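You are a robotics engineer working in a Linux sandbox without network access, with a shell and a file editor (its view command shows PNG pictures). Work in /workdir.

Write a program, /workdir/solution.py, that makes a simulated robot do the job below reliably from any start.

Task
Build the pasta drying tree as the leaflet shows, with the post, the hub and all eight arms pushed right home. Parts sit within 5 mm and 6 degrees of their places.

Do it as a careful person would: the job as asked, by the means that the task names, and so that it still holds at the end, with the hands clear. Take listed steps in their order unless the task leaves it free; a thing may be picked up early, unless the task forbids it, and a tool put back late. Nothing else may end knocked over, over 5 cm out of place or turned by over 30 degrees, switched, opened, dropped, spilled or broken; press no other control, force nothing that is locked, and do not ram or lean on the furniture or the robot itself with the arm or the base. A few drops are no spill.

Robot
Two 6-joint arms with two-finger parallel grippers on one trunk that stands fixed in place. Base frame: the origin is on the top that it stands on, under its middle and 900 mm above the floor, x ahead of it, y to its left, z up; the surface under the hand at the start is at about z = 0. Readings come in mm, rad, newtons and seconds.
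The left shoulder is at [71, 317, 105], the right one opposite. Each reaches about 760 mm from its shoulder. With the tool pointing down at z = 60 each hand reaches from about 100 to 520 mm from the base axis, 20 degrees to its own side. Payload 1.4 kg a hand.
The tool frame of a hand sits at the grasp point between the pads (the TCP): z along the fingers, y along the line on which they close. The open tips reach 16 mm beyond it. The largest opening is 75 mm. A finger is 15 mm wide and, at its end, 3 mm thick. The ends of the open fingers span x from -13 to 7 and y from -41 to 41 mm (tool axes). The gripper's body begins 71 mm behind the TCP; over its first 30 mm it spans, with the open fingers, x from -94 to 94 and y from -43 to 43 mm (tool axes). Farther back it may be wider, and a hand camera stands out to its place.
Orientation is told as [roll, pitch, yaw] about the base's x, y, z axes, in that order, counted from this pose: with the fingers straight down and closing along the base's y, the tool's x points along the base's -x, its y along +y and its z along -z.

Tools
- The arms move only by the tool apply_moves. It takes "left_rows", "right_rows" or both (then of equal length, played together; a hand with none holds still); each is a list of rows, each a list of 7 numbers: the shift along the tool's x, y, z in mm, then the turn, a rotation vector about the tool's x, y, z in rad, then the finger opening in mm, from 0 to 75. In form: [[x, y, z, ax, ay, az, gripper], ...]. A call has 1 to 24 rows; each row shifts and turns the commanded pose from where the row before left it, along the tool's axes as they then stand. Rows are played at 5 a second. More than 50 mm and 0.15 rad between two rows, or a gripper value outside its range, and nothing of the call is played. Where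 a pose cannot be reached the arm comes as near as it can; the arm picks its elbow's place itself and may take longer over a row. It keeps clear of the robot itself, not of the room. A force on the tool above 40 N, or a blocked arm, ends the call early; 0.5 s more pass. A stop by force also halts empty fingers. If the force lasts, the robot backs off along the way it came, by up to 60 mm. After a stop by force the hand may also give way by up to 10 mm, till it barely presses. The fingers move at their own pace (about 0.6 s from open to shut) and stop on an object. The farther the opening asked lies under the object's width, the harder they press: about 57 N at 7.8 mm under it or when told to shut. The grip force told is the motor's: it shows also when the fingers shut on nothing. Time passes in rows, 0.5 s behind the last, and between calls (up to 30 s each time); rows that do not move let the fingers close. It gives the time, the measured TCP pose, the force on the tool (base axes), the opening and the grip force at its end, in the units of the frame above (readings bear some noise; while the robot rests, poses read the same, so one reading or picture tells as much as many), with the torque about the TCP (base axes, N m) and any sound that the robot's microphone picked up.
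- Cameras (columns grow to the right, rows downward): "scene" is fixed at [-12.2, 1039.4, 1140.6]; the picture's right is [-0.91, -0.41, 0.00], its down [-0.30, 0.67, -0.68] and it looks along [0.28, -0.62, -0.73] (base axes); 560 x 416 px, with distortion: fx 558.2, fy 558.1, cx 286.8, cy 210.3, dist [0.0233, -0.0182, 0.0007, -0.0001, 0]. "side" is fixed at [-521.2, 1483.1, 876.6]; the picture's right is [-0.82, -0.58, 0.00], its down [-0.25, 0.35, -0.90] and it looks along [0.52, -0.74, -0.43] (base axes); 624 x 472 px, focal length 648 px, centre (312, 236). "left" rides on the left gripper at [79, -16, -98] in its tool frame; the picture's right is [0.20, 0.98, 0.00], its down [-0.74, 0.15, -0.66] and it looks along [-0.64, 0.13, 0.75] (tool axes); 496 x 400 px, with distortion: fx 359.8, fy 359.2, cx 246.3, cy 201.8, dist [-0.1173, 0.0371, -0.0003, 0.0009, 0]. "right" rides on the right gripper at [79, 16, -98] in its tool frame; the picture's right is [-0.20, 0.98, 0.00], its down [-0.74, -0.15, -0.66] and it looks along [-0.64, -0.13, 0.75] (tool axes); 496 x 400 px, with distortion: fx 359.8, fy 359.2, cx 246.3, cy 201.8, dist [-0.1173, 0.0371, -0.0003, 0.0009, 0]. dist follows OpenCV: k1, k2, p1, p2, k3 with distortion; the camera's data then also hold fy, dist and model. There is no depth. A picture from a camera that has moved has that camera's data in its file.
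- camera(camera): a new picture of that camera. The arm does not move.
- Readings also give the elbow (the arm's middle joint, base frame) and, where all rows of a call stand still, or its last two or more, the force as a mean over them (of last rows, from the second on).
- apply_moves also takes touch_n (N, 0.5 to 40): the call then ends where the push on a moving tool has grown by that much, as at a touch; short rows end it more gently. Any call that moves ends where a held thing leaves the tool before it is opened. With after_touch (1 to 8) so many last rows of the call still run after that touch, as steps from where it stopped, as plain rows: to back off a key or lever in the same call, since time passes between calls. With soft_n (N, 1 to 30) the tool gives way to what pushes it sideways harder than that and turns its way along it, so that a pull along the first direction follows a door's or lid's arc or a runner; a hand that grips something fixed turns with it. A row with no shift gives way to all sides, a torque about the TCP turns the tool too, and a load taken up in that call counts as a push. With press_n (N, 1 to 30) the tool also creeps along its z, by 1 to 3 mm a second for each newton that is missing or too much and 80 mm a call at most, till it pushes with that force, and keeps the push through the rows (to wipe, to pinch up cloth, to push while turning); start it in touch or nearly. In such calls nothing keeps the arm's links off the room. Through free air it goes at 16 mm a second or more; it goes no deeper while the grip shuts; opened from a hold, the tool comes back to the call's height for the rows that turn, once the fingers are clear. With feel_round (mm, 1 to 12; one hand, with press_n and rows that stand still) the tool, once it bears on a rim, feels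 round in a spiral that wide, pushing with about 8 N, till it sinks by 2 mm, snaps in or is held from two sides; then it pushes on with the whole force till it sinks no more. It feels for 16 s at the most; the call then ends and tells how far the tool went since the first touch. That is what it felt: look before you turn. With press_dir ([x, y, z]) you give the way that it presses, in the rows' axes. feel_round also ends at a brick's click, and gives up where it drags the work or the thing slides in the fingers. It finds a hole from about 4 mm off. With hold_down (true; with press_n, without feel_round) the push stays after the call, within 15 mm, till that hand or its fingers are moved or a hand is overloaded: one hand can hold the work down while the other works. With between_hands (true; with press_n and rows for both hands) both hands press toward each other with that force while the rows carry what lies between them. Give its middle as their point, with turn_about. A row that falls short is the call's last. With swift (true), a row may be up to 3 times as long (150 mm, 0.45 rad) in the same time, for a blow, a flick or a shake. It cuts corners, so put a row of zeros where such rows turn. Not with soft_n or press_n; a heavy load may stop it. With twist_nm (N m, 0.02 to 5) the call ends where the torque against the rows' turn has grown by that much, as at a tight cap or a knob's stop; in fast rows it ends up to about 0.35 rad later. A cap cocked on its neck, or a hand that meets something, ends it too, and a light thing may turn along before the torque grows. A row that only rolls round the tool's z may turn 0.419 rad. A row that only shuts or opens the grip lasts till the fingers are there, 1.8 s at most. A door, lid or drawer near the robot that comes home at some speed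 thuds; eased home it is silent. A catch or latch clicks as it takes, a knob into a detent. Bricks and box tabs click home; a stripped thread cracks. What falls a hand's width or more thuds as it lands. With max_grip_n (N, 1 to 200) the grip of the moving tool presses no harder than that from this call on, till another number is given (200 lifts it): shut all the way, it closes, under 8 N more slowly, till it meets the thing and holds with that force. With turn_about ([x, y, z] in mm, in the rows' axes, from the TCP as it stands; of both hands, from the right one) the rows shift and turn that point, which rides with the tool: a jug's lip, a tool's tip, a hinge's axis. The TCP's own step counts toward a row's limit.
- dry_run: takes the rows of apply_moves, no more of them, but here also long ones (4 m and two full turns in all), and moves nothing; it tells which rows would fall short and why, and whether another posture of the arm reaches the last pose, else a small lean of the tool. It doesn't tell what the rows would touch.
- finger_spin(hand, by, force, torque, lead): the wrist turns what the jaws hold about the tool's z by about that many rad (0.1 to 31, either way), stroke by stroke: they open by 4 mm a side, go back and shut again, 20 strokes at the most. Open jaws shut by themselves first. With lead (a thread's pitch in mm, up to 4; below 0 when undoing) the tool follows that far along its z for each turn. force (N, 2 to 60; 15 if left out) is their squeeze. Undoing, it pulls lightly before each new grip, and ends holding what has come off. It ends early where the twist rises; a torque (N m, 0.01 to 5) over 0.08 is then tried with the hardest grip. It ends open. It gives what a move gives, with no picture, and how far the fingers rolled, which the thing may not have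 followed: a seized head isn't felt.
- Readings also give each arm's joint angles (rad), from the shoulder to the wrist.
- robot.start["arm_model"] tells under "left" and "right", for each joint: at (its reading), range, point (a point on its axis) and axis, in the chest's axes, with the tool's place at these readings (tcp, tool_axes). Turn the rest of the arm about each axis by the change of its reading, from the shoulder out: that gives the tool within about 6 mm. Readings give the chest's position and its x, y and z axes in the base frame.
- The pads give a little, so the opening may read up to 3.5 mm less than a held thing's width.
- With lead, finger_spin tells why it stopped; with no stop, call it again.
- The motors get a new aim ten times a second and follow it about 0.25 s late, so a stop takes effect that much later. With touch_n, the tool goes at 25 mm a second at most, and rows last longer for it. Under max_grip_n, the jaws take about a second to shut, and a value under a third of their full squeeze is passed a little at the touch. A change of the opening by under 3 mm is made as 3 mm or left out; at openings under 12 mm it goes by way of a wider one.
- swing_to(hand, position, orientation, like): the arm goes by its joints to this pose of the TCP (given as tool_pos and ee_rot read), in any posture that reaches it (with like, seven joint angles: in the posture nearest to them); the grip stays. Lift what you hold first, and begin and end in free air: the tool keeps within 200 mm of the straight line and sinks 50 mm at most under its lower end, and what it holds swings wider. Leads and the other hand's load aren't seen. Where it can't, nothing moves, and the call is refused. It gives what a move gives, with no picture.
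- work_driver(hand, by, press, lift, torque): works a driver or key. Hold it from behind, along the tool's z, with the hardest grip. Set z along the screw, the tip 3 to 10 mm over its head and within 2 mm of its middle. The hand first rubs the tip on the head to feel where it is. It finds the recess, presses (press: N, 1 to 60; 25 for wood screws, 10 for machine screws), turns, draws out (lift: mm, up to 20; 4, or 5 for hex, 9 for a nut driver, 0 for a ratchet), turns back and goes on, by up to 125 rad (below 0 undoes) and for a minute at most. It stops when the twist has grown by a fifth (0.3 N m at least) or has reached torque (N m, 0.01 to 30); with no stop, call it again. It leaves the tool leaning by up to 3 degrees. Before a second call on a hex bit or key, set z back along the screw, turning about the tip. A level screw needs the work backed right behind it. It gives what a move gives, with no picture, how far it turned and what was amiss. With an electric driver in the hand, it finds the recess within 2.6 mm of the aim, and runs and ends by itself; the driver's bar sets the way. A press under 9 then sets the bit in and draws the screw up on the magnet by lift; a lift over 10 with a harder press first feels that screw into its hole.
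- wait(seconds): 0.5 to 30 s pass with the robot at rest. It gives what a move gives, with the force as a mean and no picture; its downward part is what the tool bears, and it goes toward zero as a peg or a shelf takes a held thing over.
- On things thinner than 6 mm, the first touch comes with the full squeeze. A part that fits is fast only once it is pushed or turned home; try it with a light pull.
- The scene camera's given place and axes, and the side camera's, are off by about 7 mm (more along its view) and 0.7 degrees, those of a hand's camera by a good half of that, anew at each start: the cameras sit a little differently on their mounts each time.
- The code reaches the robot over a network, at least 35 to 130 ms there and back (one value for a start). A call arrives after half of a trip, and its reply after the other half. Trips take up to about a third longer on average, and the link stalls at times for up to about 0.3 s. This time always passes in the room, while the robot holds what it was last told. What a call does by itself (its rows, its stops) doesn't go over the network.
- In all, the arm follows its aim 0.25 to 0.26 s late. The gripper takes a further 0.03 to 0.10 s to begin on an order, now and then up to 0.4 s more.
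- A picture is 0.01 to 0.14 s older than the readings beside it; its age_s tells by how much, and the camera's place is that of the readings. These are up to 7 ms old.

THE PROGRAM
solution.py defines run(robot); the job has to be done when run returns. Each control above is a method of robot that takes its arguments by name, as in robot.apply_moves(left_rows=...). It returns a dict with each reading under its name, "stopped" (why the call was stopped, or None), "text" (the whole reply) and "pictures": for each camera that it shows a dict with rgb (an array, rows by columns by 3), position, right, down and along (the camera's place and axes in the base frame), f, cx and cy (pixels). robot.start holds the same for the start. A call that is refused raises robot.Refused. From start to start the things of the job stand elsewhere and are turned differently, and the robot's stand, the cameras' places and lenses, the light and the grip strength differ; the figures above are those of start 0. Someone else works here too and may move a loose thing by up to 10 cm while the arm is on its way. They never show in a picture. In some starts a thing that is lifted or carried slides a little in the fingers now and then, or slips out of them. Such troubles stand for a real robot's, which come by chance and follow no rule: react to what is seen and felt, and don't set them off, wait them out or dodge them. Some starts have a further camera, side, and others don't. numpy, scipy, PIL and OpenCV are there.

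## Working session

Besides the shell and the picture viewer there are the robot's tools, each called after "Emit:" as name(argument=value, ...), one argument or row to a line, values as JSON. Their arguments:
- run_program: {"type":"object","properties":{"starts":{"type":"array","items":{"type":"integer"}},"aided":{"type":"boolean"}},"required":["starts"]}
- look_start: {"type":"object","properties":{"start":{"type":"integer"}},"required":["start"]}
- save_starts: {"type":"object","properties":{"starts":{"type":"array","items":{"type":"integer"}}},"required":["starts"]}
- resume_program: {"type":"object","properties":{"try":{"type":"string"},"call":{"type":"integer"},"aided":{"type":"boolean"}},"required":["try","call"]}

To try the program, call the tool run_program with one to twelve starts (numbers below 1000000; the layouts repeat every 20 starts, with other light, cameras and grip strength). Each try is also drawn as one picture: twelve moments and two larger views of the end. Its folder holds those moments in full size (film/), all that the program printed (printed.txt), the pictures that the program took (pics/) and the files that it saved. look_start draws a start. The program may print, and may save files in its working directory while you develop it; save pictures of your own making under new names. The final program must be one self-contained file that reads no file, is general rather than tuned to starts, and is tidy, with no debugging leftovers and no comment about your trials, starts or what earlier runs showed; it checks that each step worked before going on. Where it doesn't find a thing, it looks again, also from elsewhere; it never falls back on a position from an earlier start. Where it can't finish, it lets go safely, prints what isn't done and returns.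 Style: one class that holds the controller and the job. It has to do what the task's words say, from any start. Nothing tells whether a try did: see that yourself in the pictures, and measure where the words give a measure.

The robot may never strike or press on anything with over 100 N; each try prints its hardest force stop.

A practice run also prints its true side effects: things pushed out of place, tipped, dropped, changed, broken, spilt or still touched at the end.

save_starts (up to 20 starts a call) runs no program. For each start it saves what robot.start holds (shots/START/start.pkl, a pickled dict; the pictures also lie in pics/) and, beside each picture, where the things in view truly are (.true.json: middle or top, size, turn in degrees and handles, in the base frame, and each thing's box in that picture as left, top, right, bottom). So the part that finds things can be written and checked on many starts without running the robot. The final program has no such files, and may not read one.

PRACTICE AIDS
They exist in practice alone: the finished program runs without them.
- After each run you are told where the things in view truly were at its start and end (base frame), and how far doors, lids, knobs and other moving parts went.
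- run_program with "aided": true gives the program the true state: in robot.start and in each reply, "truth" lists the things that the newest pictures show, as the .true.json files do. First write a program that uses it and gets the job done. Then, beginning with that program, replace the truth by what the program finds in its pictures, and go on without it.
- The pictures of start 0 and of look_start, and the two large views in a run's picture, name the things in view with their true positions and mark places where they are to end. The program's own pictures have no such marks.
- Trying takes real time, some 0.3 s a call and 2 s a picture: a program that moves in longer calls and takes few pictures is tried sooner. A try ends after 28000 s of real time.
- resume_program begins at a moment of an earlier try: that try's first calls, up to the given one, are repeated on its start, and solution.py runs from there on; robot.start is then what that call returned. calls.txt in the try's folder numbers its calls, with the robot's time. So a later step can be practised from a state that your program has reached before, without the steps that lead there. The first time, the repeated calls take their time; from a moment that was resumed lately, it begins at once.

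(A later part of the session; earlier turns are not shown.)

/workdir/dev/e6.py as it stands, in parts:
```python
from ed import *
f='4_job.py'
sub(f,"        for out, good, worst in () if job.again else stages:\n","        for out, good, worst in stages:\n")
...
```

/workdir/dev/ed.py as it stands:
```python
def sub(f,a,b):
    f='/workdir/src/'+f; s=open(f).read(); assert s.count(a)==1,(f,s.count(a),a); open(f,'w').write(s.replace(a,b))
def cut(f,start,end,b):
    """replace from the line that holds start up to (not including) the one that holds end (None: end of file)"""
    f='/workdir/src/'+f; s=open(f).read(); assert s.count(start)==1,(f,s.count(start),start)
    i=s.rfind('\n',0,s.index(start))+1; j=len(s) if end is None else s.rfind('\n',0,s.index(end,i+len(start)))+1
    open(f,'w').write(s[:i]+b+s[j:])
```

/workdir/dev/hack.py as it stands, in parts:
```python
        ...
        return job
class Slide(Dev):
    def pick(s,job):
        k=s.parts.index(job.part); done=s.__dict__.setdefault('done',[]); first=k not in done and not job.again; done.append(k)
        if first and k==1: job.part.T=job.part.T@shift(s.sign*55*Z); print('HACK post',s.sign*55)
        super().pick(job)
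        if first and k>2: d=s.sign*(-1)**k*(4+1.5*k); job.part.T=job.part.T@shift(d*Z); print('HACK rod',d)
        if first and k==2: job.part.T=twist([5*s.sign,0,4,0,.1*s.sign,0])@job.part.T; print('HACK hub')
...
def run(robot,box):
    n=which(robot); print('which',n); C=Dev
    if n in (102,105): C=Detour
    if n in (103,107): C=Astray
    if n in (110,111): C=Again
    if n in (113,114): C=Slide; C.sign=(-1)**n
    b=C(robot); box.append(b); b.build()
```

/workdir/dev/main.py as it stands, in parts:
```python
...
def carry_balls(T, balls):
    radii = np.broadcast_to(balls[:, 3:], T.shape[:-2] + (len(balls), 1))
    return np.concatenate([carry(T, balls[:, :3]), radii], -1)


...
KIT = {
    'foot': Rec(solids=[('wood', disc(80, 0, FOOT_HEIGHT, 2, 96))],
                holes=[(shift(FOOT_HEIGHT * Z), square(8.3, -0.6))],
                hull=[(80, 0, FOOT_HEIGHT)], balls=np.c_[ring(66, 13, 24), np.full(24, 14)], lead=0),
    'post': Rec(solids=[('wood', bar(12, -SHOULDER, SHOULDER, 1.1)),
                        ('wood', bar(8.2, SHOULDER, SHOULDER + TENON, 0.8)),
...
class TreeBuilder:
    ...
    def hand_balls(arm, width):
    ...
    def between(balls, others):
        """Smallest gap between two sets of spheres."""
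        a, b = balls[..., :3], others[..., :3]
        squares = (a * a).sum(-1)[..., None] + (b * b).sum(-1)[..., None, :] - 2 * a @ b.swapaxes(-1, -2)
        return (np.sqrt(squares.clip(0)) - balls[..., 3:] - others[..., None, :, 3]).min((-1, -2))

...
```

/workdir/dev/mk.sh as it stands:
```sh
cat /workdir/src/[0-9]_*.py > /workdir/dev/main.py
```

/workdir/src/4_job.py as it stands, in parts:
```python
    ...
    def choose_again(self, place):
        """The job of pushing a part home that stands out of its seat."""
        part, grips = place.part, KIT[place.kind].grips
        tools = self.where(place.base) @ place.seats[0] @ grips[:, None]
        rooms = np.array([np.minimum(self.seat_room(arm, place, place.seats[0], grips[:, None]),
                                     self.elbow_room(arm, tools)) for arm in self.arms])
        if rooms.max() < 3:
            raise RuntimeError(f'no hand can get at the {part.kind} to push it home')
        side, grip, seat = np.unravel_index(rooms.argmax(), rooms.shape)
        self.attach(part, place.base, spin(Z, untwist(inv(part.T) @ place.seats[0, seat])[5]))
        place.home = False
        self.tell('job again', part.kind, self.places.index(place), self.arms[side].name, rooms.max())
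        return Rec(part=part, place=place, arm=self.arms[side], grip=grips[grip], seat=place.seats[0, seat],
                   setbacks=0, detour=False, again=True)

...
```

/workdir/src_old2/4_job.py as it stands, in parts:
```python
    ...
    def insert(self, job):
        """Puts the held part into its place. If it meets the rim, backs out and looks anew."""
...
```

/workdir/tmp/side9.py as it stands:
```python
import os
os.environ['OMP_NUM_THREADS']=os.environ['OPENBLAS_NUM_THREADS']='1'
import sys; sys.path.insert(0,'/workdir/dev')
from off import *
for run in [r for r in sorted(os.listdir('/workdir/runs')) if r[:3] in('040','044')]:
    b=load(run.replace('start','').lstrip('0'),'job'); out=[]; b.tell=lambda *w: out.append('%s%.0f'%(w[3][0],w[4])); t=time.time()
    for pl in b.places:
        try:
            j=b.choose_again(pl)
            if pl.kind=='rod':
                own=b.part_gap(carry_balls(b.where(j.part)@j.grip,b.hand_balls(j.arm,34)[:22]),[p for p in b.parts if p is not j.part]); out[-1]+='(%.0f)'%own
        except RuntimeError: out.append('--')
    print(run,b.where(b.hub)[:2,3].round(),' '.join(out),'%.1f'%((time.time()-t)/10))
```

```bash
cd /workdir; cat > tmp/meas.py <<'E'
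"""distance of each rod's middle from the undrooped axis of its hole, from true end poses"""
import numpy as np
def meas(n,h,y,R):
    d=np.array(R,float)-h; r=np.hypot(d[:,0],d[:,1]); az=(np.degrees(np.arctan2(d[:,1],d[:,0]))-y+22.5)%45-22.5
    nom=np.array([40+63*np.sin(np.radians(82)),18.4+63*np.cos(np.radians(82))-30]); side=np.radians(az)*r
    off=np.sqrt((r-nom[0])**2+side**2+(d[:,2]-nom[1])**2)
    print(n,'r %.1f-%.1f'%(r.min(),r.max()),'side',' '.join('%+.1f'%s for s in side),'| worst middle %.1f'%off.max())
E
python - <<'E'
import sys; sys.path.insert(0,'/workdir/tmp')
from meas import *
meas(103,[392,200,284],172,[[474,262,277],[329,282,277],[308,139,277],[290,214,277],[407,302,277],[378,98,277],[494,186,277],[453,117,277]])
meas(110,[376,187,284],-101,[[396,288,277],[274,208,277],[320,273,277],[462,244,278],[478,168,277],[290,129,277],[433,101,277],[356,86,277]])
meas(115,[365,196,284],-98,[[380,298,277],[263,212,277],[447,259,277],[302,278,278],[351,94,277],[467,181,277],[282,135,278],[428,115,277]])
meas(116,[381,186,284],167,[[468,241,277],[325,273,277],[293,132,277],[405,286,277],[281,208,277],[358,85,277],[481,161,277],[437,99,277]])
meas(117,[389,185,284],81,[[472,246,277],[406,286,277],[287,203,277],[329,268,278],[373,83,277],[490,168,277],[305,124,277],[449,101,277]])
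meas(118,[384,204,284],-8,[[465,267,277],[321,286,277],[301,143,277],[447,122,277],[398,306,277],[369,102,277],[486,191,277],[282,219,277]])
E
for s in 103 110 115 116 117 118; do echo == $s; sed -n '/aside/,$p' runs/045_start$s/out.txt | grep -E "aside|nudged|straighten|ABSENT|SLID|Setback|  ! " | sed -E 's/\[[^]]*\] (-?[0-9.]+)$/\1/' | awk '/aside/{print "\n" $0; next} /straighten/{printf " | %s%s:", $2, substr($3,1,1); next} /nudged/{printf " %s", $NF; next} {print "\n" $0}' | cut -c1-200; done; grep -B14 -A6 Setback runs/045_start115/out.txt | cut -c1-170
```

```text
103 r 102.8-103.8 side +0.2 +1.0 -1.8 +0.3 -0.7 +0.3 +0.3 -1.2 | worst middle 4.8
110 r 102.6-104.1 side -0.4 -1.2 -1.7 -0.8 +0.8 -0.0 -0.8 -0.4 | worst middle 4.7
115 r 102.6-103.4 side -0.7 -1.6 +1.0 +1.0 +0.3 -0.7 -1.2 +1.6 | worst middle 4.6
116 r 102.4-103.6 side +0.5 +1.4 -0.8 -0.9 +1.1 +0.3 -1.9 +1.4 | worst middle 4.6
117 r 102.4-103.8 side +0.6 -1.0 -1.8 -0.2 +0.2 -1.0 -0.0 -0.8 | worst middle 4.7
118 r 102.6-103.4 side +1.6 +1.0 -1.2 +1.0 +0.3 -0.7 +1.3 -0.7 | worst middle 4.5
== 103

   aside [-0.4  -1.83  2.14 -2.96 -0.6  -0.55 -3.38  0.41]
 | 3l: 0.06 | 4l: -0.03 | 5l: -0.42 | 8r: 0.16
   aside [-0.65 -0.85  0.79 -0.84 -0.73  2.28 -0.15  0.35]
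 | 7r: 0.18
   aside [-0.39 -0.63  1.13 -0.29 -0.74  1.38 -0.9   0.56]

   aside [-0.39 -0.63  1.13 -0.29 -0.74  1.38 -0.9   0.56]
== 110

   aside [-2.89 -0.66 -1.87  1.82  3.23 -2.81 -0.02  0.75]
 | 2l: -0.0 | 4l: 0.17 | 5l: 0.58 | 6l: 0.27 | 7r: 0.46
look 688 r post:2.0 hub:1.9 rod3:2.5 rod5:1.7 rod6:1.8 rod7:2.0 rod8:1.3 rod9:2.4 rod10:2.0  ABSENT ['rod4'] | 9-rod4 3 3 5.3s

   aside [-1.62 -1.85 -0.43  1.25  1.42  0.55 -0.    0.77]
 | 3l: 0.22
look 718 r foot:0.8 post:0.7 rod5:0.5 rod6:0.6 rod8:0.3 rod10:0.6  ABSENT ['rod4'] | 2-rod4 0-rod4 2 7.3s

look 723 r post:1.4 hub:1.6 rod5:1.7 rod6:1.5 rod7:1.5 rod8:1.5 rod9:2.1 rod10:2.2  ABSENT ['rod4'] | 11-rod4 0-rod4 3 6.8s

   aside [-1.6   0.06 -0.17  1.3   1.37  0.1   0.09  0.87]

   aside [-1.6   0.06 -0.17  1.3   1.37  0.1   0.09  0.87]
== 115

   aside [ 1.11 -1.48  3.44 -0.59  0.78 -2.85 -0.4  -0.63]
 | 3l: 0.12 | 4l: 0.04 | 7r: -0.0
   aside [ 1.04 -0.87  1.03 -1.47  0.85  0.94 -0.33 -1.04]

   aside [ 1.04 -0.87  1.03 -1.47  0.85  0.94 -0.33 -1.04]
== 116

   aside [ 3.19 -1.98  3.29 -1.9  -1.69  0.63  1.92 -0.63]
 | 2l: -0.0 | 3l: 0.23 | 4l: -0.14 | 5l: -0.58 | 6l: -0.0 | 8r: 0.01
   aside [ 2.13 -0.88  0.44 -0.62 -0.17  1.54 -0.97 -0.95]
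 | 2l: 0.0
   aside [ 1.18 -1.2  -0.07 -1.72 -0.63  1.18 -0.55 -1.25]

   aside [ 1.18 -1.2  -0.07 -1.72 -0.63  1.18 -0.55 -1.25]
== 117

   aside [ 0.2  -3.04  3.73 -0.73  3.64 -2.51 -0.87  0.15]
 | 3l: -0.54 | 4l: 0.17 | 6l: -0.0 | 7r: 0.0
   aside [-0.03 -1.62  0.38 -1.88  0.79 -0.51 -0.76  0.32]
 | 5l: -0.03
   aside [-0.03 -1.84  0.12  0.21  1.18 -1.11 -0.74 -0.59]

   aside [-0.03 -1.84  0.12  0.21  1.18 -1.11 -0.74 -0.59]
== 118

   aside [-1.35 -2.79  1.83 -2.39  2.58  3.67  1.   -1.54]
 | 2l: 0.0 | 3l: -0.52 | 4l: -0.48 | 5l: -0.01 | 6l:
look 576 l post:1.0 hub:0.9 rod4:0.8 rod5:0.7 rod6:1.0 rod7:1.0 rod8:0.9  ABSENT ['rod10'] | 5-rod10 1-rod10 1-rod4,rod10 4.5s
 -0.0 | 7r: -0.0 | 9l: -0.6
   aside [-1.13 -0.92  0.3  -0.38  0.46  0.69 -0.07 -1.33]

   aside [-1.13 -0.92  0.3  -0.38  0.46  0.69 -0.07 -1.33]
job rod 10 [ 420.36 -139.51   24.12] place 9 right [ 5.  0. 36.] [-0.87  0.   -0.5 ] direct 15.8
look 317 r rod10:0.5   | 0 0.5s
look 319 r rod10:0.3   | 0 0.3s
look 324 r rod10:0.7   | 0 0.4s
   seat room 12.463492449487656
look 326 r foot:0.7 post:0.8 rod8:1.0 rod10:0.3   | 3 0.8s
look 328 l post:3.8 hub:3.6 rod5:3.4 rod6:7.2 rod7:8.4   | 33-rod7 6 2.8s
   sight [ 0.71 -0.7  -0.02] 0 5.38 [ 1.72  0.09 46.99]
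look 330 l hub:3.6 rod7:6.8 rod8:1.7 rod10:1.9   | 29 1.3s
   sight [ 0.28 -0.55 -0.79] 1 1.22 [ 2.36 -1.04 49.92]
look 333 l post:1.6 hub:1.4 rod5:1.2 rod6:1.5 rod7:2.9 rod8:1.8 rod9:3.0 rod10:3.7   | 25 2.3s
   sight [ 0.97  0.07 -0.21] 2 0.27 [ 0.67 -1.32 50.6 ]
look 340 l post:0.4 hub:0.3 rod5:0.3 rod6:0.4 rod7:0.4 rod8:0.4 rod9:0.4 rod10:0.8   | 10 1.4s
look 341 r foot:0.3 post:0.1 rod8:1.4 rod10:0.1   | 4 1.2s
Setback: the rod does not come into line.
== mark 354 job t 878.4
   seat room 12.812278801576483
look 358 r foot:1.5 post:1.3 rod8:1.2 rod10:0.4   | 3 1.0s
look 360 l hub:0.4 rod5:0.8 rod6:0.4   | 6 2.8s
   sight [ 0.75 -0.66 -0.01] 0 4.06 [ 1.07 -0.83 48.59]
look 363 l post:1.1 hub:1.1 rod5:1.9 rod8:1.1 rod10:1.2   | 8 2.1s
```

```bash
cd /workdir/dev; python - <<'E'
from ed import *
sub('4_job.py',"        part, grips = place.part, KIT[place.kind].grips\n        tools",'''        part, kit, hand = place.part, KIT[place.kind], self.hand_balls(self.left, 46)
        grips = kit.grips[self.between(carry_balls(kit.grips, hand[hand[:, 2] < -70]), kit.balls) > 7]
        tools''')
s=open('hack.py').read()
s=s.replace("class Slide(Dev):","""class Late(Dev):
    def inspect(s,places):
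        job=super().inspect(places); todo=s.__dict__.setdefault('todo',list(s.late))
        if not job and todo and all(p.home for p in s.places):
            k=todo.pop(0); print('HACK late',k); return s.choose_again(s.places[k])
        return job
    def work(s):
        super().work()
class Slide(Dev):""").replace("    def work(s):\n        super().work()\n","").replace("    b=C(robot)","    if n in (119,120,121,122): C=Late; C.late={119:(2,5,6),120:(6,9,1),121:(3,4,7),122:(8,6,2)}[n]\n    b=C(robot)")
open('hack.py','w').write(s)
E
sh mk.sh; cd ..; grep -n -A6 "def choose_again" src/4_job.py; grep -n Late dev/hack.py; python tmp/side9.py
```

```text
174:    def choose_again(self, place):
175-        """The job of pushing a part home that stands out of its seat."""
176-        part, kit, hand = place.part, KIT[place.kind], self.hand_balls(self.left, 46)
177-        grips = kit.grips[self.between(carry_balls(kit.grips, hand[hand[:, 2] < -70]), kit.balls) > 7]
178-        tools = self.where(place.base) @ place.seats[0] @ grips[:, None]
179-        rooms = np.array([np.minimum(self.seat_room(arm, place, place.seats[0], grips[:, None]),
180-                                     self.elbow_room(arm, tools)) for arm in self.arms])
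34:class Late(Dev):
54:    if n in (119,120,121,122): C=Late; C.late={119:(2,5,6),120:(6,9,1),121:(3,4,7),122:(8,6,2)}[n]
040_start100 [368. 192.] -- l15 r8(70) l22(64) l37(36) l37(13) l29(36) l37(55) r48(46) r31(15) 1.0
040_start101 [361. 178.] -- l15 r7(67) l22(64) l37(61) l36(13) l23(24) l33(55) r57(46) r55(27) 1.0
040_start102 [369. 188.] -- l15 r4(70) l22(64) l39(49) l35(13) l28(36) l37(55) r49(46) r32(49) 1.0
040_start103 [370. 199.] -- l15 r5(64) l16(65) l39(49) l40(13) l27(24) l37(55) r47(46) r30(49) 1.0
040_start104 [382. 188.] -- l15 r4(70) l22(64) l41(55) l37(13) l32(36) r37(44) r46(46) r29(15) 1.0
040_start106 [354. 173.] -- l15 l6(64) l24(64) l42(49) l27(49) l26(36) r32(36) r53(46) r46(44) 1.0
040_start122 [367. 205.] -- l15 r11(70) l20(64) l41(49) l36(13) l25(24) l36(55) r47(46) r38(22) 1.0
040_start62 [373. 182.] -- l15 r5(70) l22(64) l36(36) l35(13) l29(36) l37(55) r53(46) r32(49) 1.0
044_start101 [365. 176.] -- l15 l6(64) l24(64) l40(36) l26(36) l27(36) r43(16) r47(46) r30(44) 0.9
044_start106 [374. 149.] -- l15 r4(70) l24(64) l50(44) l32(36) l33(36) r48(16) r55(46) r36(36) 1.0
044_start108 [379. 198.] -- l15 -- l16(65) l39(49) l42(13) l28(36) l39(49) r48(46) r20(67) 0.8
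044_start111 [369. 194.] -- l15 r4(64) l22(64) l38(49) l33(25) l27(36) l37(55) r48(46) r38(36) 1.0
```

```bash
cd /workdir; ls; ls dev; cat dev/fin.py; wc -l src/*; ls runs | tail -20
```

```text
dev
pics
runs
shots
solution.py
src
src_old1
src_old2
src_old3
src_old4
src_old5
src_old6
src_old7
start0
tmp
__pycache__
an1.py
an10.py
an11.py
an12.py
an13.py
an14.py
an2.py
an20.py
an21.py
an22.py
an23.py
an24.py
an25.py
an26.py
an27.py
an28.py
an29.py
an3.py
an30.py
an31.py
an32.py
an4.py
an5.py
an6.py
an7.py
an8.py
an9.py
body.py
cal.py
cal2.py
cam.py
dbg.py
draw.py
e1.py
e2.py
e3.py
e4.py
e5.py
e6.py
e7.py
ed.py
fin.py
final_v1.py
final_v2.py
final_v3.py
fing.py
fit.py
fr1.py
fr2.py
fr3.py
full.py
hack.py
k2.py
kin.py
lg.sh
main.py
mk.sh
mock.py
mont.py
off.py
rep.py
seq.py
st1.py
st10.py
st11.py
st2.py
st3.py
st4.py
st5.py
st6.py
st7.py
st8.py
st9.py
truth.py
xp.py
import re,subprocess
subprocess.run(['sh','/workdir/dev/mk.sh'])
s=open('/workdir/dev/main.py').read()
s=s.replace("    def tell(self, *words):\n        pass\n\n","")
s=re.sub(r"(?m)^ *self\.tell\(.*\n","",s)
s=s.replace("        seen = self.fit(self.snap(self.other(job.arm)), tree + [job.part])[0]\n","        self.fit(self.snap(self.other(job.arm)), tree + [job.part])\n")
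assert 'tell(' not in s
compile(s,'solution.py','exec')
for k,l in enumerate(s.splitlines()):
    if len(l)>120: print('long',k+1,len(l),l.strip()[:80])
open('/workdir/solution.py','w').write(s); print(len(s.splitlines()),'lines')
  212 src/0_head.py
  182 src/1_kin.py
  492 src/2_vis.py
  250 src/3_move.py
  711 src/4_job.py
 1847 total
043_start202
043_start203
043_start204
043_start205
043_start206
043_start207
043_start208
043_start209
043_start210
043_start211
044_start101
044_start106
044_start108
044_start111
045_start103
045_start110
045_start115
045_start116
045_start117
045_start118
```

```bash
cd /workdir; python dev/fin.py; cp solution.py dev/final_v4.py; cat solution.py | sed -n 1,420p
```

```text
1829 lines
"""Builds the pasta drying tree: post into foot, hub onto post, a cross of arms, then four more.

The robot's readings are some degrees off, so one Kalman filter holds the errors of both robot
arms and the poses of all parts, and fits the parts' outlines to every hand-camera picture. One
hand puts a part in while the other hand's camera watches it. The tree's arms are called rods
here. Lengths are in mm, angles in rad.
"""
import re
from types import SimpleNamespace

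import cv2
import numpy as np
from numpy import pi, radians
from numpy.linalg import inv, norm
from scipy.optimize import linear_sum_assignment
from scipy.spatial.transform import Rotation

X, Y, Z = np.eye(3)
Rec = type('Rec', (SimpleNamespace,), {'__eq__': object.__eq__})  # a record, equal to itself alone


def pose(R=np.eye(3), p=(0, 0, 0)):
    """4 x 4 transform; like the helpers below it also takes stacks."""
    R, p = np.asarray(R, float), np.asarray(p, float)
    T = np.zeros(np.broadcast_shapes(R.shape[:-2], p.shape[:-1]) + (4, 4))
    T[..., :3, :3], T[..., :3, 3], T[..., 3, 3] = R, p, 1
    return T


def shift(p):
    return pose(p=p)


def spin(axis, angle):
    """Turn about X, Y or Z."""
    k = int(np.argmax(axis))
    i, j = (k + 1) % 3, (k + 2) % 3
    T = np.zeros(np.shape(angle) + (4, 4))
    T[..., k, k] = T[..., 3, 3] = 1
    T[..., i, i] = T[..., j, j] = np.cos(angle)
    T[..., j, i], T[..., i, j] = np.sin(angle), -np.sin(angle)
    return T


def twist(v):
    """Transform from a shift and a rotation vector."""
    v = np.array(v, float)
    return pose(Rotation.from_rotvec(v[..., 3:]).as_matrix(), v[..., :3])


def untwist(T):
    return np.concatenate([T[..., :3, 3], Rotation.from_matrix(T[..., :3, :3]).as_rotvec()], -1)


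def screw(T):
    """Maps a small twist in frame T to the same motion in the base frame."""
    R = T[:3, :3]
    return np.block([[R, np.cross(np.eye(3), T[:3, 3]) @ R], [np.zeros((3, 3)), R]])


def carry(T, points):
    return np.asarray(points, float) @ T[..., :3, :3].swapaxes(-1, -2) + T[..., None, :3, 3]


def unit(v):
    return v / (norm(v, axis=-1, keepdims=True) + 1e-12)


def wrap(angle, period=2 * pi):
    return (angle + period / 2) % period - period / 2


def upward(T):
    """The turn about its z that brings a frame's x up."""
    return np.arctan2(T[2, 1], T[2, 0])


def gather(records, *keys):
    return [np.concatenate([getattr(record, key) for record in records]) for key in keys]


def beads(a, b, radius):
    """Spheres (x, y, z, radius) strung from a to b."""
    n = int(np.ceil(norm(np.subtract(b, a)) / max(1.1 * radius, 10))) + 1
    return np.c_[np.linspace(a, b, n), np.full(n, radius)]


def carry_balls(T, balls):
    radii = np.broadcast_to(balls[:, 3:], T.shape[:-2] + (len(balls), 1))
    return np.concatenate([carry(T, balls[:, :3]), radii], -1)


def ring(radius, z, n):
    a = np.arange(n) * 2 * pi / n
    return np.c_[radius * np.cos(a), radius * np.sin(a), np.full(n, z)]


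def square(half, z):
    return np.array([[half, half, z], [-half, half, z], [-half, -half, z], [half, -half, z]])


def disc(radius, z0, z1, bevel, n=48):
    """Corners of a cylinder with rounded rims."""
    steps = [(bevel, 0), (0.3 * bevel, 0.3 * bevel), (0, bevel)]
    return np.vstack([ring(radius - a, z, n) for a, b in steps for z in (z0 + b, z1 - b)])


def bar(half, z0, z1, bevel):
    """Corners of a square bar with bevelled edges."""
    low = half - bevel
    return np.vstack([square(1, z + s * dz) * [a, b, 1] for z, s in ((z0, 1), (z1, -1))
                      for a, b, dz in ((low, low, 0), (half, low, bevel), (low, half, bevel))])


def bar_grips(depth, alongs):
    """Tool poses on a bar that lies with its x up."""
    along, pitch, flip = np.reshape(np.meshgrid(alongs, np.arange(-52.5, 53, 7.5), (0, pi)), (3, -1))
    return shift(depth * X + np.outer(along, Z)) @ spin(Y, -pi / 2 - radians(pitch)) @ spin(Z, flip)


def knob_grips():
    heading, pitch = radians(np.reshape(np.meshgrid(np.arange(0, 45, 7.5), (45, 50, 55, 60)), (2, -1)))
    return shift(53 * Z) @ spin(Z, heading) @ spin(Y, pi - pitch)


DOWN = spin(Y, pi)

# The kit. Each part goes into its seat along its own -z, by its depth, with the point lead ahead.
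# It is sighted hover out of its seat, and under its push the hand and the tree yield by give.
BOARD = 8.0
FOOT_HEIGHT = 26.0
SHOULDER, TENON = 110.0, 20.0
HUB_RADIUS, HUB_HEIGHT, HOLE_LEVEL, HOLE_DEPTH = 40.0, 34.0, 18.4, 22.0
KNOB_LEVEL = 51.0
ROD_HALF = 85.0
DROOP = radians(2.8)  # of a rod that rests in its hole
HOLE_FRAMES = (spin(Z, np.arange(8) * pi / 4) @ shift([HUB_RADIUS, 0, HOLE_LEVEL])
               @ spin(Y, radians(82)))
RACK_RAILS = np.vstack([beads([-6, -30, z], [-6, 30, z], 9.5) for z in (-55, 55)])  # about a rod
KIT = {
    'foot': Rec(solids=[('wood', disc(80, 0, FOOT_HEIGHT, 2, 96))],
                holes=[(shift(FOOT_HEIGHT * Z), square(8.3, -0.6))],
                hull=[(80, 0, FOOT_HEIGHT)], balls=np.c_[ring(66, 13, 24), np.full(24, 14)], lead=0),
    'post': Rec(solids=[('wood', bar(12, -SHOULDER, SHOULDER, 1.1)),
                        ('wood', bar(8.2, SHOULDER, SHOULDER + TENON, 0.8)),
                        ('wood', bar(8.2, -SHOULDER - TENON, -SHOULDER, 0.8))],
                holes=[], hull=[(15, -130, 130)], balls=beads(-117 * Z, 117 * Z, 15),
                grips=bar_grips(6.5, (-30, -15, 0, 15, 30, 50, 70, 85, 100)), width=24, opening=55,
                lead=-SHOULDER - TENON, depth=TENON, hover=95, give=4),
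    'hub': Rec(solids=[('wood', disc(HUB_RADIUS, 0, HUB_HEIGHT, 2.2)),
                       ('red', np.vstack([ring(11, 42, 32), disc(15, 44, 60, 2.8, 32)])),
                       ('mask', disc(11, HUB_HEIGHT, 43, 0, 12))],
               holes=[(T, ring(6.25, -1.8, 16)) for T in HOLE_FRAMES] + [(DOWN, square(8.3, -0.6))],
               hull=[(HUB_RADIUS, 0, HUB_HEIGHT), (15, HUB_HEIGHT, 60)],
               balls=np.c_[ring(24, 17, 8), np.full(8, 19)],
               grips=knob_grips(), width=30, opening=55, lead=0, depth=TENON, hover=42, give=4),
    'rod': Rec(solids=[('wood', disc(6, -ROD_HALF, ROD_HALF, 1.5, 24))],
               holes=[], hull=[(6, -ROD_HALF, ROD_HALF)], balls=beads(-80 * Z, 80 * Z, 7),
               grips=bar_grips(5, (-24, -12, 0, 12, 24, 36)), width=12, opening=42,
               lead=-ROD_HALF, depth=HOLE_DEPTH, hover=44, give=7),
}
ROD_PIVOT = shift((10 - ROD_HALF) * Z)  # about which a rod swings in its hole
NUDGES = np.vstack([spin(Z, radians(roll)) @ bar_grips(6, (72, 55, 38, 20, 0, -20))
                    for roll in range(-36, 37, 12)])

# The robot.
WORKPLACE = shift([380, 190, BOARD]) @ spin(Z, radians(-10))  # where the hands get at all eight holes
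USUAL_TINT = np.array([1.09, 1, 0.89])  # of the fingers, in warm kitchen light
JOINTS = [0, 1, 3, 4, 5, 6]
AXES = [Z, Y, Y, Y, Z, X]
LEVERS = np.array([400, 450, 350, 240, 170, 110.0])  # mm of hand travel per rad
MASSES = [(1, 1.24, [132, 0, 0]), (2, 0.85, [126, 0, 0]), (3, 0.46, [52, 0, 30]),
          (4, 0.35, [25, 0, 0]), (6, 0.65, [-38, 0, -85])]  # frame, kg, centre
# Sections of a finger: x from, x to, inner and outer face (from the opening), z.
FINGER = [(-5.6, 6.5, 0.2, 3.0, 16), (-28.8, 6.8, 0.8, 7.6, -11.2), (-62, 7, 3.3, 23.5, -50),
          (-80, 8, 3.3, 26, -71)]
# Spread of an arm's errors. Per joint: offset, give per N m, play under gravity, play by the
# way it last moved, and a rest that changes with posture. Then base, camera mount, edge bias.
ARM_ERRORS = np.r_[radians([1.2, 1.2, 1.2, 2.2, 2.2, 2.2]),
                   radians([0.05, 0.08, 0.08, 0.2, 0.35, 0.6]), radians([0.15] * 6),
                   radians([0.05] * 6), radians([0.05, 0.05, 0.05, 0.12, 0.12, 0.12]),
                   [8] * 3, radians([0.6] * 3), 2.6, 2.6, 4.2, radians([0.25] * 3), 0.2]
USUAL_ERRORS = np.r_[np.zeros(6), radians([0, 0.04, 0.04, 0.45, 0.75, 0.3]),
                     radians([0, 0, 0, 0.1, 0.15, 0.05]), radians([-0.09, -0.04, 0, 0, 0, -0.02]),
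                     np.zeros(19)]
DRIFT, BASE, MOUNT, BIAS = np.arange(24, 30), np.arange(30, 36), np.arange(36, 42), 42


class TreeBuilder:
    """The controller and the job."""

    def __init__(self, robot):
        self.robot = robot
        self.rng = np.random.default_rng(0)
        self.size = 0
        self.left, self.right = self.arms = [self.make_arm(name) for name in ('left', 'right')]
        kinds = ['foot', 'post', 'hub'] + ['rod'] * 8
        self.parts = [Rec(kind=kind, slots=self.reserve(6), T=None, parent=None, last=None, origin=None,
                          absent=0) for kind in kinds]
        self.foot, self.post, self.hub, *self.rods = self.parts
        self.places, self.job, self.shunned = self.make_places(), None, []
        self.cov = np.zeros((self.size, self.size))
        for arm in self.arms:
            self.cov[arm.slots, arm.slots] = ARM_ERRORS ** 2
        self.bench = np.array([[0, -250], [450, 620.0]])  # corners of the area free of clutter
        self.note(robot.start)

    def reserve(self, n):
        """Indices of n new entries in the filter's state."""
        self.size += n
        return np.arange(self.size - n, self.size)

    # ---------------------------------------------------------------- kinematics

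    def make_arm(self, name):
        """Link lengths, joint limits and collision spheres from the robot's own arm model."""
        start = self.robot.start
        model = {key: np.array(value) for key, value in start['arm_model'][name].items()}
        chest = pose(np.array(start['chest axes']).T, start['chest position'])
        point = carry(chest, model['point'][JOINTS])
        axis = unit(model['axis'][JOINTS] @ chest[:3, :3].T)
        tool = chest @ twist(untwist(pose(model['tool_axes'].T, model['tcp'])))
        wrist = point[5] + axis[5] * ((point[4] - point[5]) @ axis[5])
        lengths = [norm((point[1] - point[0])[:2]), norm(point[2] - point[1]),
                   norm(point[3] - point[2]), norm(wrist - point[3]), 0]
        flange = spin(Y, pi / 2) @ shift((tool[:3, 3] - wrist) @ tool[:3, :3])
        links = [shift([*point[0][:2], point[1][2]])] + [shift(d * X) for d in lengths] + [flange]
        arm = Rec(name=name, kind='hand', links=links, slots=self.reserve(len(ARM_ERRORS)),
                  errors=USUAL_ERRORS.copy(), way=np.zeros(6), trim=np.zeros(6), grip=75.0, held=None,
                  barred=[], tints=[], parking=radians([85 * np.sign(point[0][1]), -120, 105, 75, 0, 0]))
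        q = self.solve(arm, tool)
        frames = self.chain(arm, q)
        sign = np.sign([frames[k][:3, :3] @ AXES[k] @ axis[k] for k in range(6)])
        arm.limits = np.sort(q + sign * (model['range'][JOINTS].T - model['at'][JOINTS]), 0)
        arm.limits[0, 2] = radians(8)  # the elbow stays bent one way
        arm.limits[:, 4] = radians([-78, 78])  # near the wrist's singular pose the readings go astray
        upper, fore, hand = lengths[1:4]
        knee = [14, 0, 58]
        arm.balls = [beads([0, 0, -85], [15, 0, 0], 45), beads(40 * X, upper * X, 38),
                     np.vstack([beads(0 * X, knee, 42), beads(knee, fore * X, 34)]),
                     np.vstack([beads(-12 * Y, 12 * Y, 36), beads(35 * X, hand * X, 36),
                                beads([hand, 0, 45], [hand, 0, 62], 37)])]
        reading = self.reading(start, name)
        arm.lens = inv(reading) @ self.camera_pose(start['pictures'][name])
        arm.q = arm.goal = arm.sent = self.solve(arm, reading)
        return arm

    @staticmethod
    def reading(reply, name):
        turn = Rotation.from_euler('xyz', reply[name + '_ee_rot']).as_matrix()
        return pose(turn, reply[name + '_tool_pos']) @ DOWN

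    @staticmethod
    def camera_pose(picture):
        axes = np.array([picture['right'], picture['down'], picture['along']]).T
        return twist(untwist(pose(axes, picture['position'])))

    @staticmethod
    def chain(arm, q, T=np.eye(4)):
        """Frames of the six links and the tool of a flawless arm."""
        frames = []
        for k in range(6):
            T = T @ arm.links[k] @ spin(AXES[k], q[..., k])
            frames.append(T)
        return frames + [T @ arm.links[6]]

    @staticmethod
    def solve(arm, T):
        """Joint angles of a flawless arm; out of reach, the elbow comes out straight."""
        wrist = T @ inv(arm.links[6])
        x, y, z = np.moveaxis(wrist[..., :3, 3] - arm.links[0][:3, 3], -1, 0)
        azimuth = np.arctan2(y, x)
        R = spin(Z, -azimuth) @ wrist
        yaw, pitch = np.arcsin(R[..., 1, 0].clip(-1, 1)), np.arctan2(-R[..., 2, 0], R[..., 0, 0])
        offset, upper, fore, hand = (link[0, 3] for link in arm.links[1:5])
        r, z = np.hypot(x, y) - offset - hand * np.cos(pitch), z + hand * np.sin(pitch)
        bend = np.arccos(np.clip((r * r + z * z - upper ** 2 - fore ** 2) / (2 * upper * fore), -1, 1))
        lift = -np.arctan2(z, r) - np.arctan2(fore * np.sin(bend), upper + fore * np.cos(bend))
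        R = spin(Z, -yaw) @ spin(Y, -pitch) @ R
        roll = np.arctan2(R[..., 2, 1], R[..., 1, 1])
        return np.stack([azimuth, lift, bend, pitch - lift - bend, yaw, roll], -1)

    @staticmethod
    def torques(frames, point, force):
        """Joint torques (N m) from a force at a point."""
        return np.stack([(np.cross(point - F[..., :3, 3], force) * (F[..., :3, :3] @ a)).sum(-1)
                         for F, a in zip(frames, AXES)], -1) / 1000

    def error_terms(self, arm, q):
        """What the five kinds of joint error are multiplied by."""
        frames = self.chain(arm, q)
        torque = sum(
            self.torques(frames, carry(frames[k], [centre])[..., 0, :], -9.81 * mass * Z)
            * (np.arange(6) <= k) for k, mass, centre in MASSES)
        return np.stack(np.broadcast_arrays(1.0, torque, np.tanh(torque / 0.05), arm.way, 1.0), -2)

    def joint_errors(self, arm, q):
        return (self.error_terms(arm, q) * arm.errors[:30].reshape(5, 6)).sum(-2)

    @staticmethod
    def base(arm):
        return arm.links[0] @ twist(arm.errors[BASE]) @ inv(arm.links[0])

    def frames(self, arm, q):
        """Where the links and the tool truly are at the reading q."""
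        return self.chain(arm, q + self.joint_errors(arm, q), self.base(arm))

    def aim(self, arm, T):
        """The reading at which the tool truly is at T."""
        q = self.solve(arm, inv(self.base(arm)) @ T)
        return q - self.joint_errors(arm, q - self.joint_errors(arm, q))

    @staticmethod
    def slack(arm, q):
        """Room left: in half degrees to the nearest joint limit, and in mm to full stretch.
        The wrist also keeps ahead of the base's axis."""
        lengths = [link[0, 3] for link in arm.links[1:5]]
        ahead = lengths[0] + np.cos(np.cumsum(q[..., 1:4], -1)) @ lengths[1:]
        stretch = (lengths[1] + lengths[2]) * (1 - np.cos(q[..., 2] / 2)) - 1.3
        angle = np.minimum(q - arm.limits[0], arm.limits[1] - q).min(-1)
        return np.minimum.reduce([2 * np.degrees(angle), stretch, 0.4 * (ahead - 30)])

    # ---------------------------------------------------------------- the filter

    def where(self, thing):
        """Pose of a hand or a part. A part's T is relative to the hand or part that bears it."""
        if thing is None:
            return np.eye(4)
        if thing.kind == 'hand':
            return self.frames(thing, thing.q)[6]
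        return self.where(thing.parent) @ thing.T

    def eye(self, arm):
        return self.where(arm) @ self.mount(arm)

    @staticmethod
    def mount(arm):
        return arm.lens @ twist(arm.errors[MOUNT])

    def motion(self, thing):
        """How a hand or part moves with each entry of the state (6 x size)."""
        if thing is not None and thing.kind != 'hand':
            G = self.motion(thing.parent)
            G[:, thing.slots] += screw(self.where(thing))
            return G
        G = np.zeros((6, self.size))
        if thing is not None:
            joints = np.array([screw(F)[:, 3:] @ a for F, a in zip(self.frames(thing, thing.q), AXES)])
            G[:, thing.slots[:30]] = np.tile(joints.T, 5) * self.error_terms(thing, thing.q).ravel()
            G[:, thing.slots[BASE]] = screw(thing.links[0])
        return G

    def nudge(self, step):
        for arm in self.arms:
            arm.errors = arm.errors + step[arm.slots]
        for part in self.known():
            part.T = part.T @ twist(step[part.slots])

    def known(self):
        return [part for part in self.parts if part.T is not None]

    def put(self, part, parent, T, mm, degrees):
        """Starts a part afresh at T on its parent, with this spread along and about its axes."""
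        part.parent, part.T = parent, T
        self.cov[part.slots] = self.cov[:, part.slots] = 0
        self.loosen(part, mm, degrees)

    def attach(self, part, parent, turn=np.eye(4)):
        """Lets another hand or part bear a part. A turn renames the axes of a symmetric part."""
        T = self.where(part) @ turn
        A = np.eye(self.size)
        A[part.slots] = inv(screw(T)) @ (self.motion(part) - self.motion(parent))
        self.cov = A @ self.cov @ A.T
        part.parent, part.T = parent, inv(self.where(parent)) @ T

    def loosen(self, part, mm, degrees, about=np.eye(4)):
        """Allows for the part having moved, along and about the axes of a frame on it."""
        spread = screw(about) * np.r_[np.ones(3) * mm, np.ones(3) * radians(degrees)]
        self.cov[np.ix_(part.slots, part.slots)] += spread @ spread.T

    def note(self, reply):
        """Takes in new readings. An arm that has moved forgets its posture-bound error."""
        self.reply = reply
        for arm in self.arms:
            q = self.solve(arm, self.reading(reply, arm.name))
            keep = np.exp(-norm(q - arm.q) / 0.8)
            slots = arm.slots[DRIFT]
            self.cov[slots] *= keep
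            self.cov[:, slots] *= keep
            self.cov[slots, slots] += (1 - keep ** 2) * ARM_ERRORS[DRIFT] ** 2
            arm.errors[DRIFT] *= keep
            arm.way = np.clip(arm.way + (q - arm.q) / radians(0.15), -1, 1)
            arm.q, arm.width = q, reply[arm.name + '_gripper_width']

    # ---------------------------------------------------------------- vision

    def shot(self, arm, picture):
        """A picture with its lens. The fingers are grey, so the first pictures of them tell the
        camera's colour cast, which is taken out. A clipped red stays as warm as wood."""
        raw = picture['rgb'].astype(np.float32)
        shot = Rec(arm=arm, image=raw, holes=True, size=np.array(raw.shape[1::-1]), f=picture['f'],
                   focal=np.array([picture['f'], picture.get('fy', picture['f'])]),
                   centre=np.array([picture['cx'], picture['cy']]), dist=picture.get('dist', np.zeros(5)))
        if len(arm.tints) < 5:
            inside = np.vstack([(s[:, None] + s + s.mean(0)) / 3 for s in self.finger_solids(arm.width)[1:5:3]])
            grey = np.median(self.colours(shot, self.pixels(shot, carry(inv(self.mount(arm)), inside))), (0, 1))
            arm.tints.append((grey + 10) / (grey[1] + 10))
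        red, green, blue = np.moveaxis(raw * np.float32(USUAL_TINT / np.median(arm.tints, 0)), -1, 0)
        red = np.where(raw[..., 0] > 250, np.maximum(red, np.minimum(1.2 * green, raw[..., 0])), red)
        shot.image = np.dstack([red, green, blue])
        return shot

    @staticmethod
    def pixels(shot, points):
        """Pixels of points in the camera's frame."""
        x, y = np.moveaxis(points[..., :2] / np.maximum(points[..., 2:], 1), -1, 0)
        k1, k2, p1, p2, k3 = shot.dist
        r = np.minimum(x * x + y * y, 1.5)
        gain = 1 + r * (k1 + r * (k2 + r * k3))
        return shot.centre + shot.focal * np.stack([x * gain + 2 * p1 * x * y + p2 * (r + 2 * x * x),
```

```bash
cd /workdir; cat tmp/meas.py; cat dev/mk.sh
```

```text
"""distance of each rod's middle from the undrooped axis of its hole, from true end poses"""
import numpy as np
def meas(n,h,y,R):
    d=np.array(R,float)-h; r=np.hypot(d[:,0],d[:,1]); az=(np.degrees(np.arctan2(d[:,1],d[:,0]))-y+22.5)%45-22.5
    nom=np.array([40+63*np.sin(np.radians(82)),18.4+63*np.cos(np.radians(82))-30]); side=np.radians(az)*r
    off=np.sqrt((r-nom[0])**2+side**2+(d[:,2]-nom[1])**2)
    print(n,'r %.1f-%.1f'%(r.min(),r.max()),'side',' '.join('%+.1f'%s for s in side),'| worst middle %.1f'%off.max())
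cat /workdir/src/[0-9]_*.py > /workdir/dev/main.py
```

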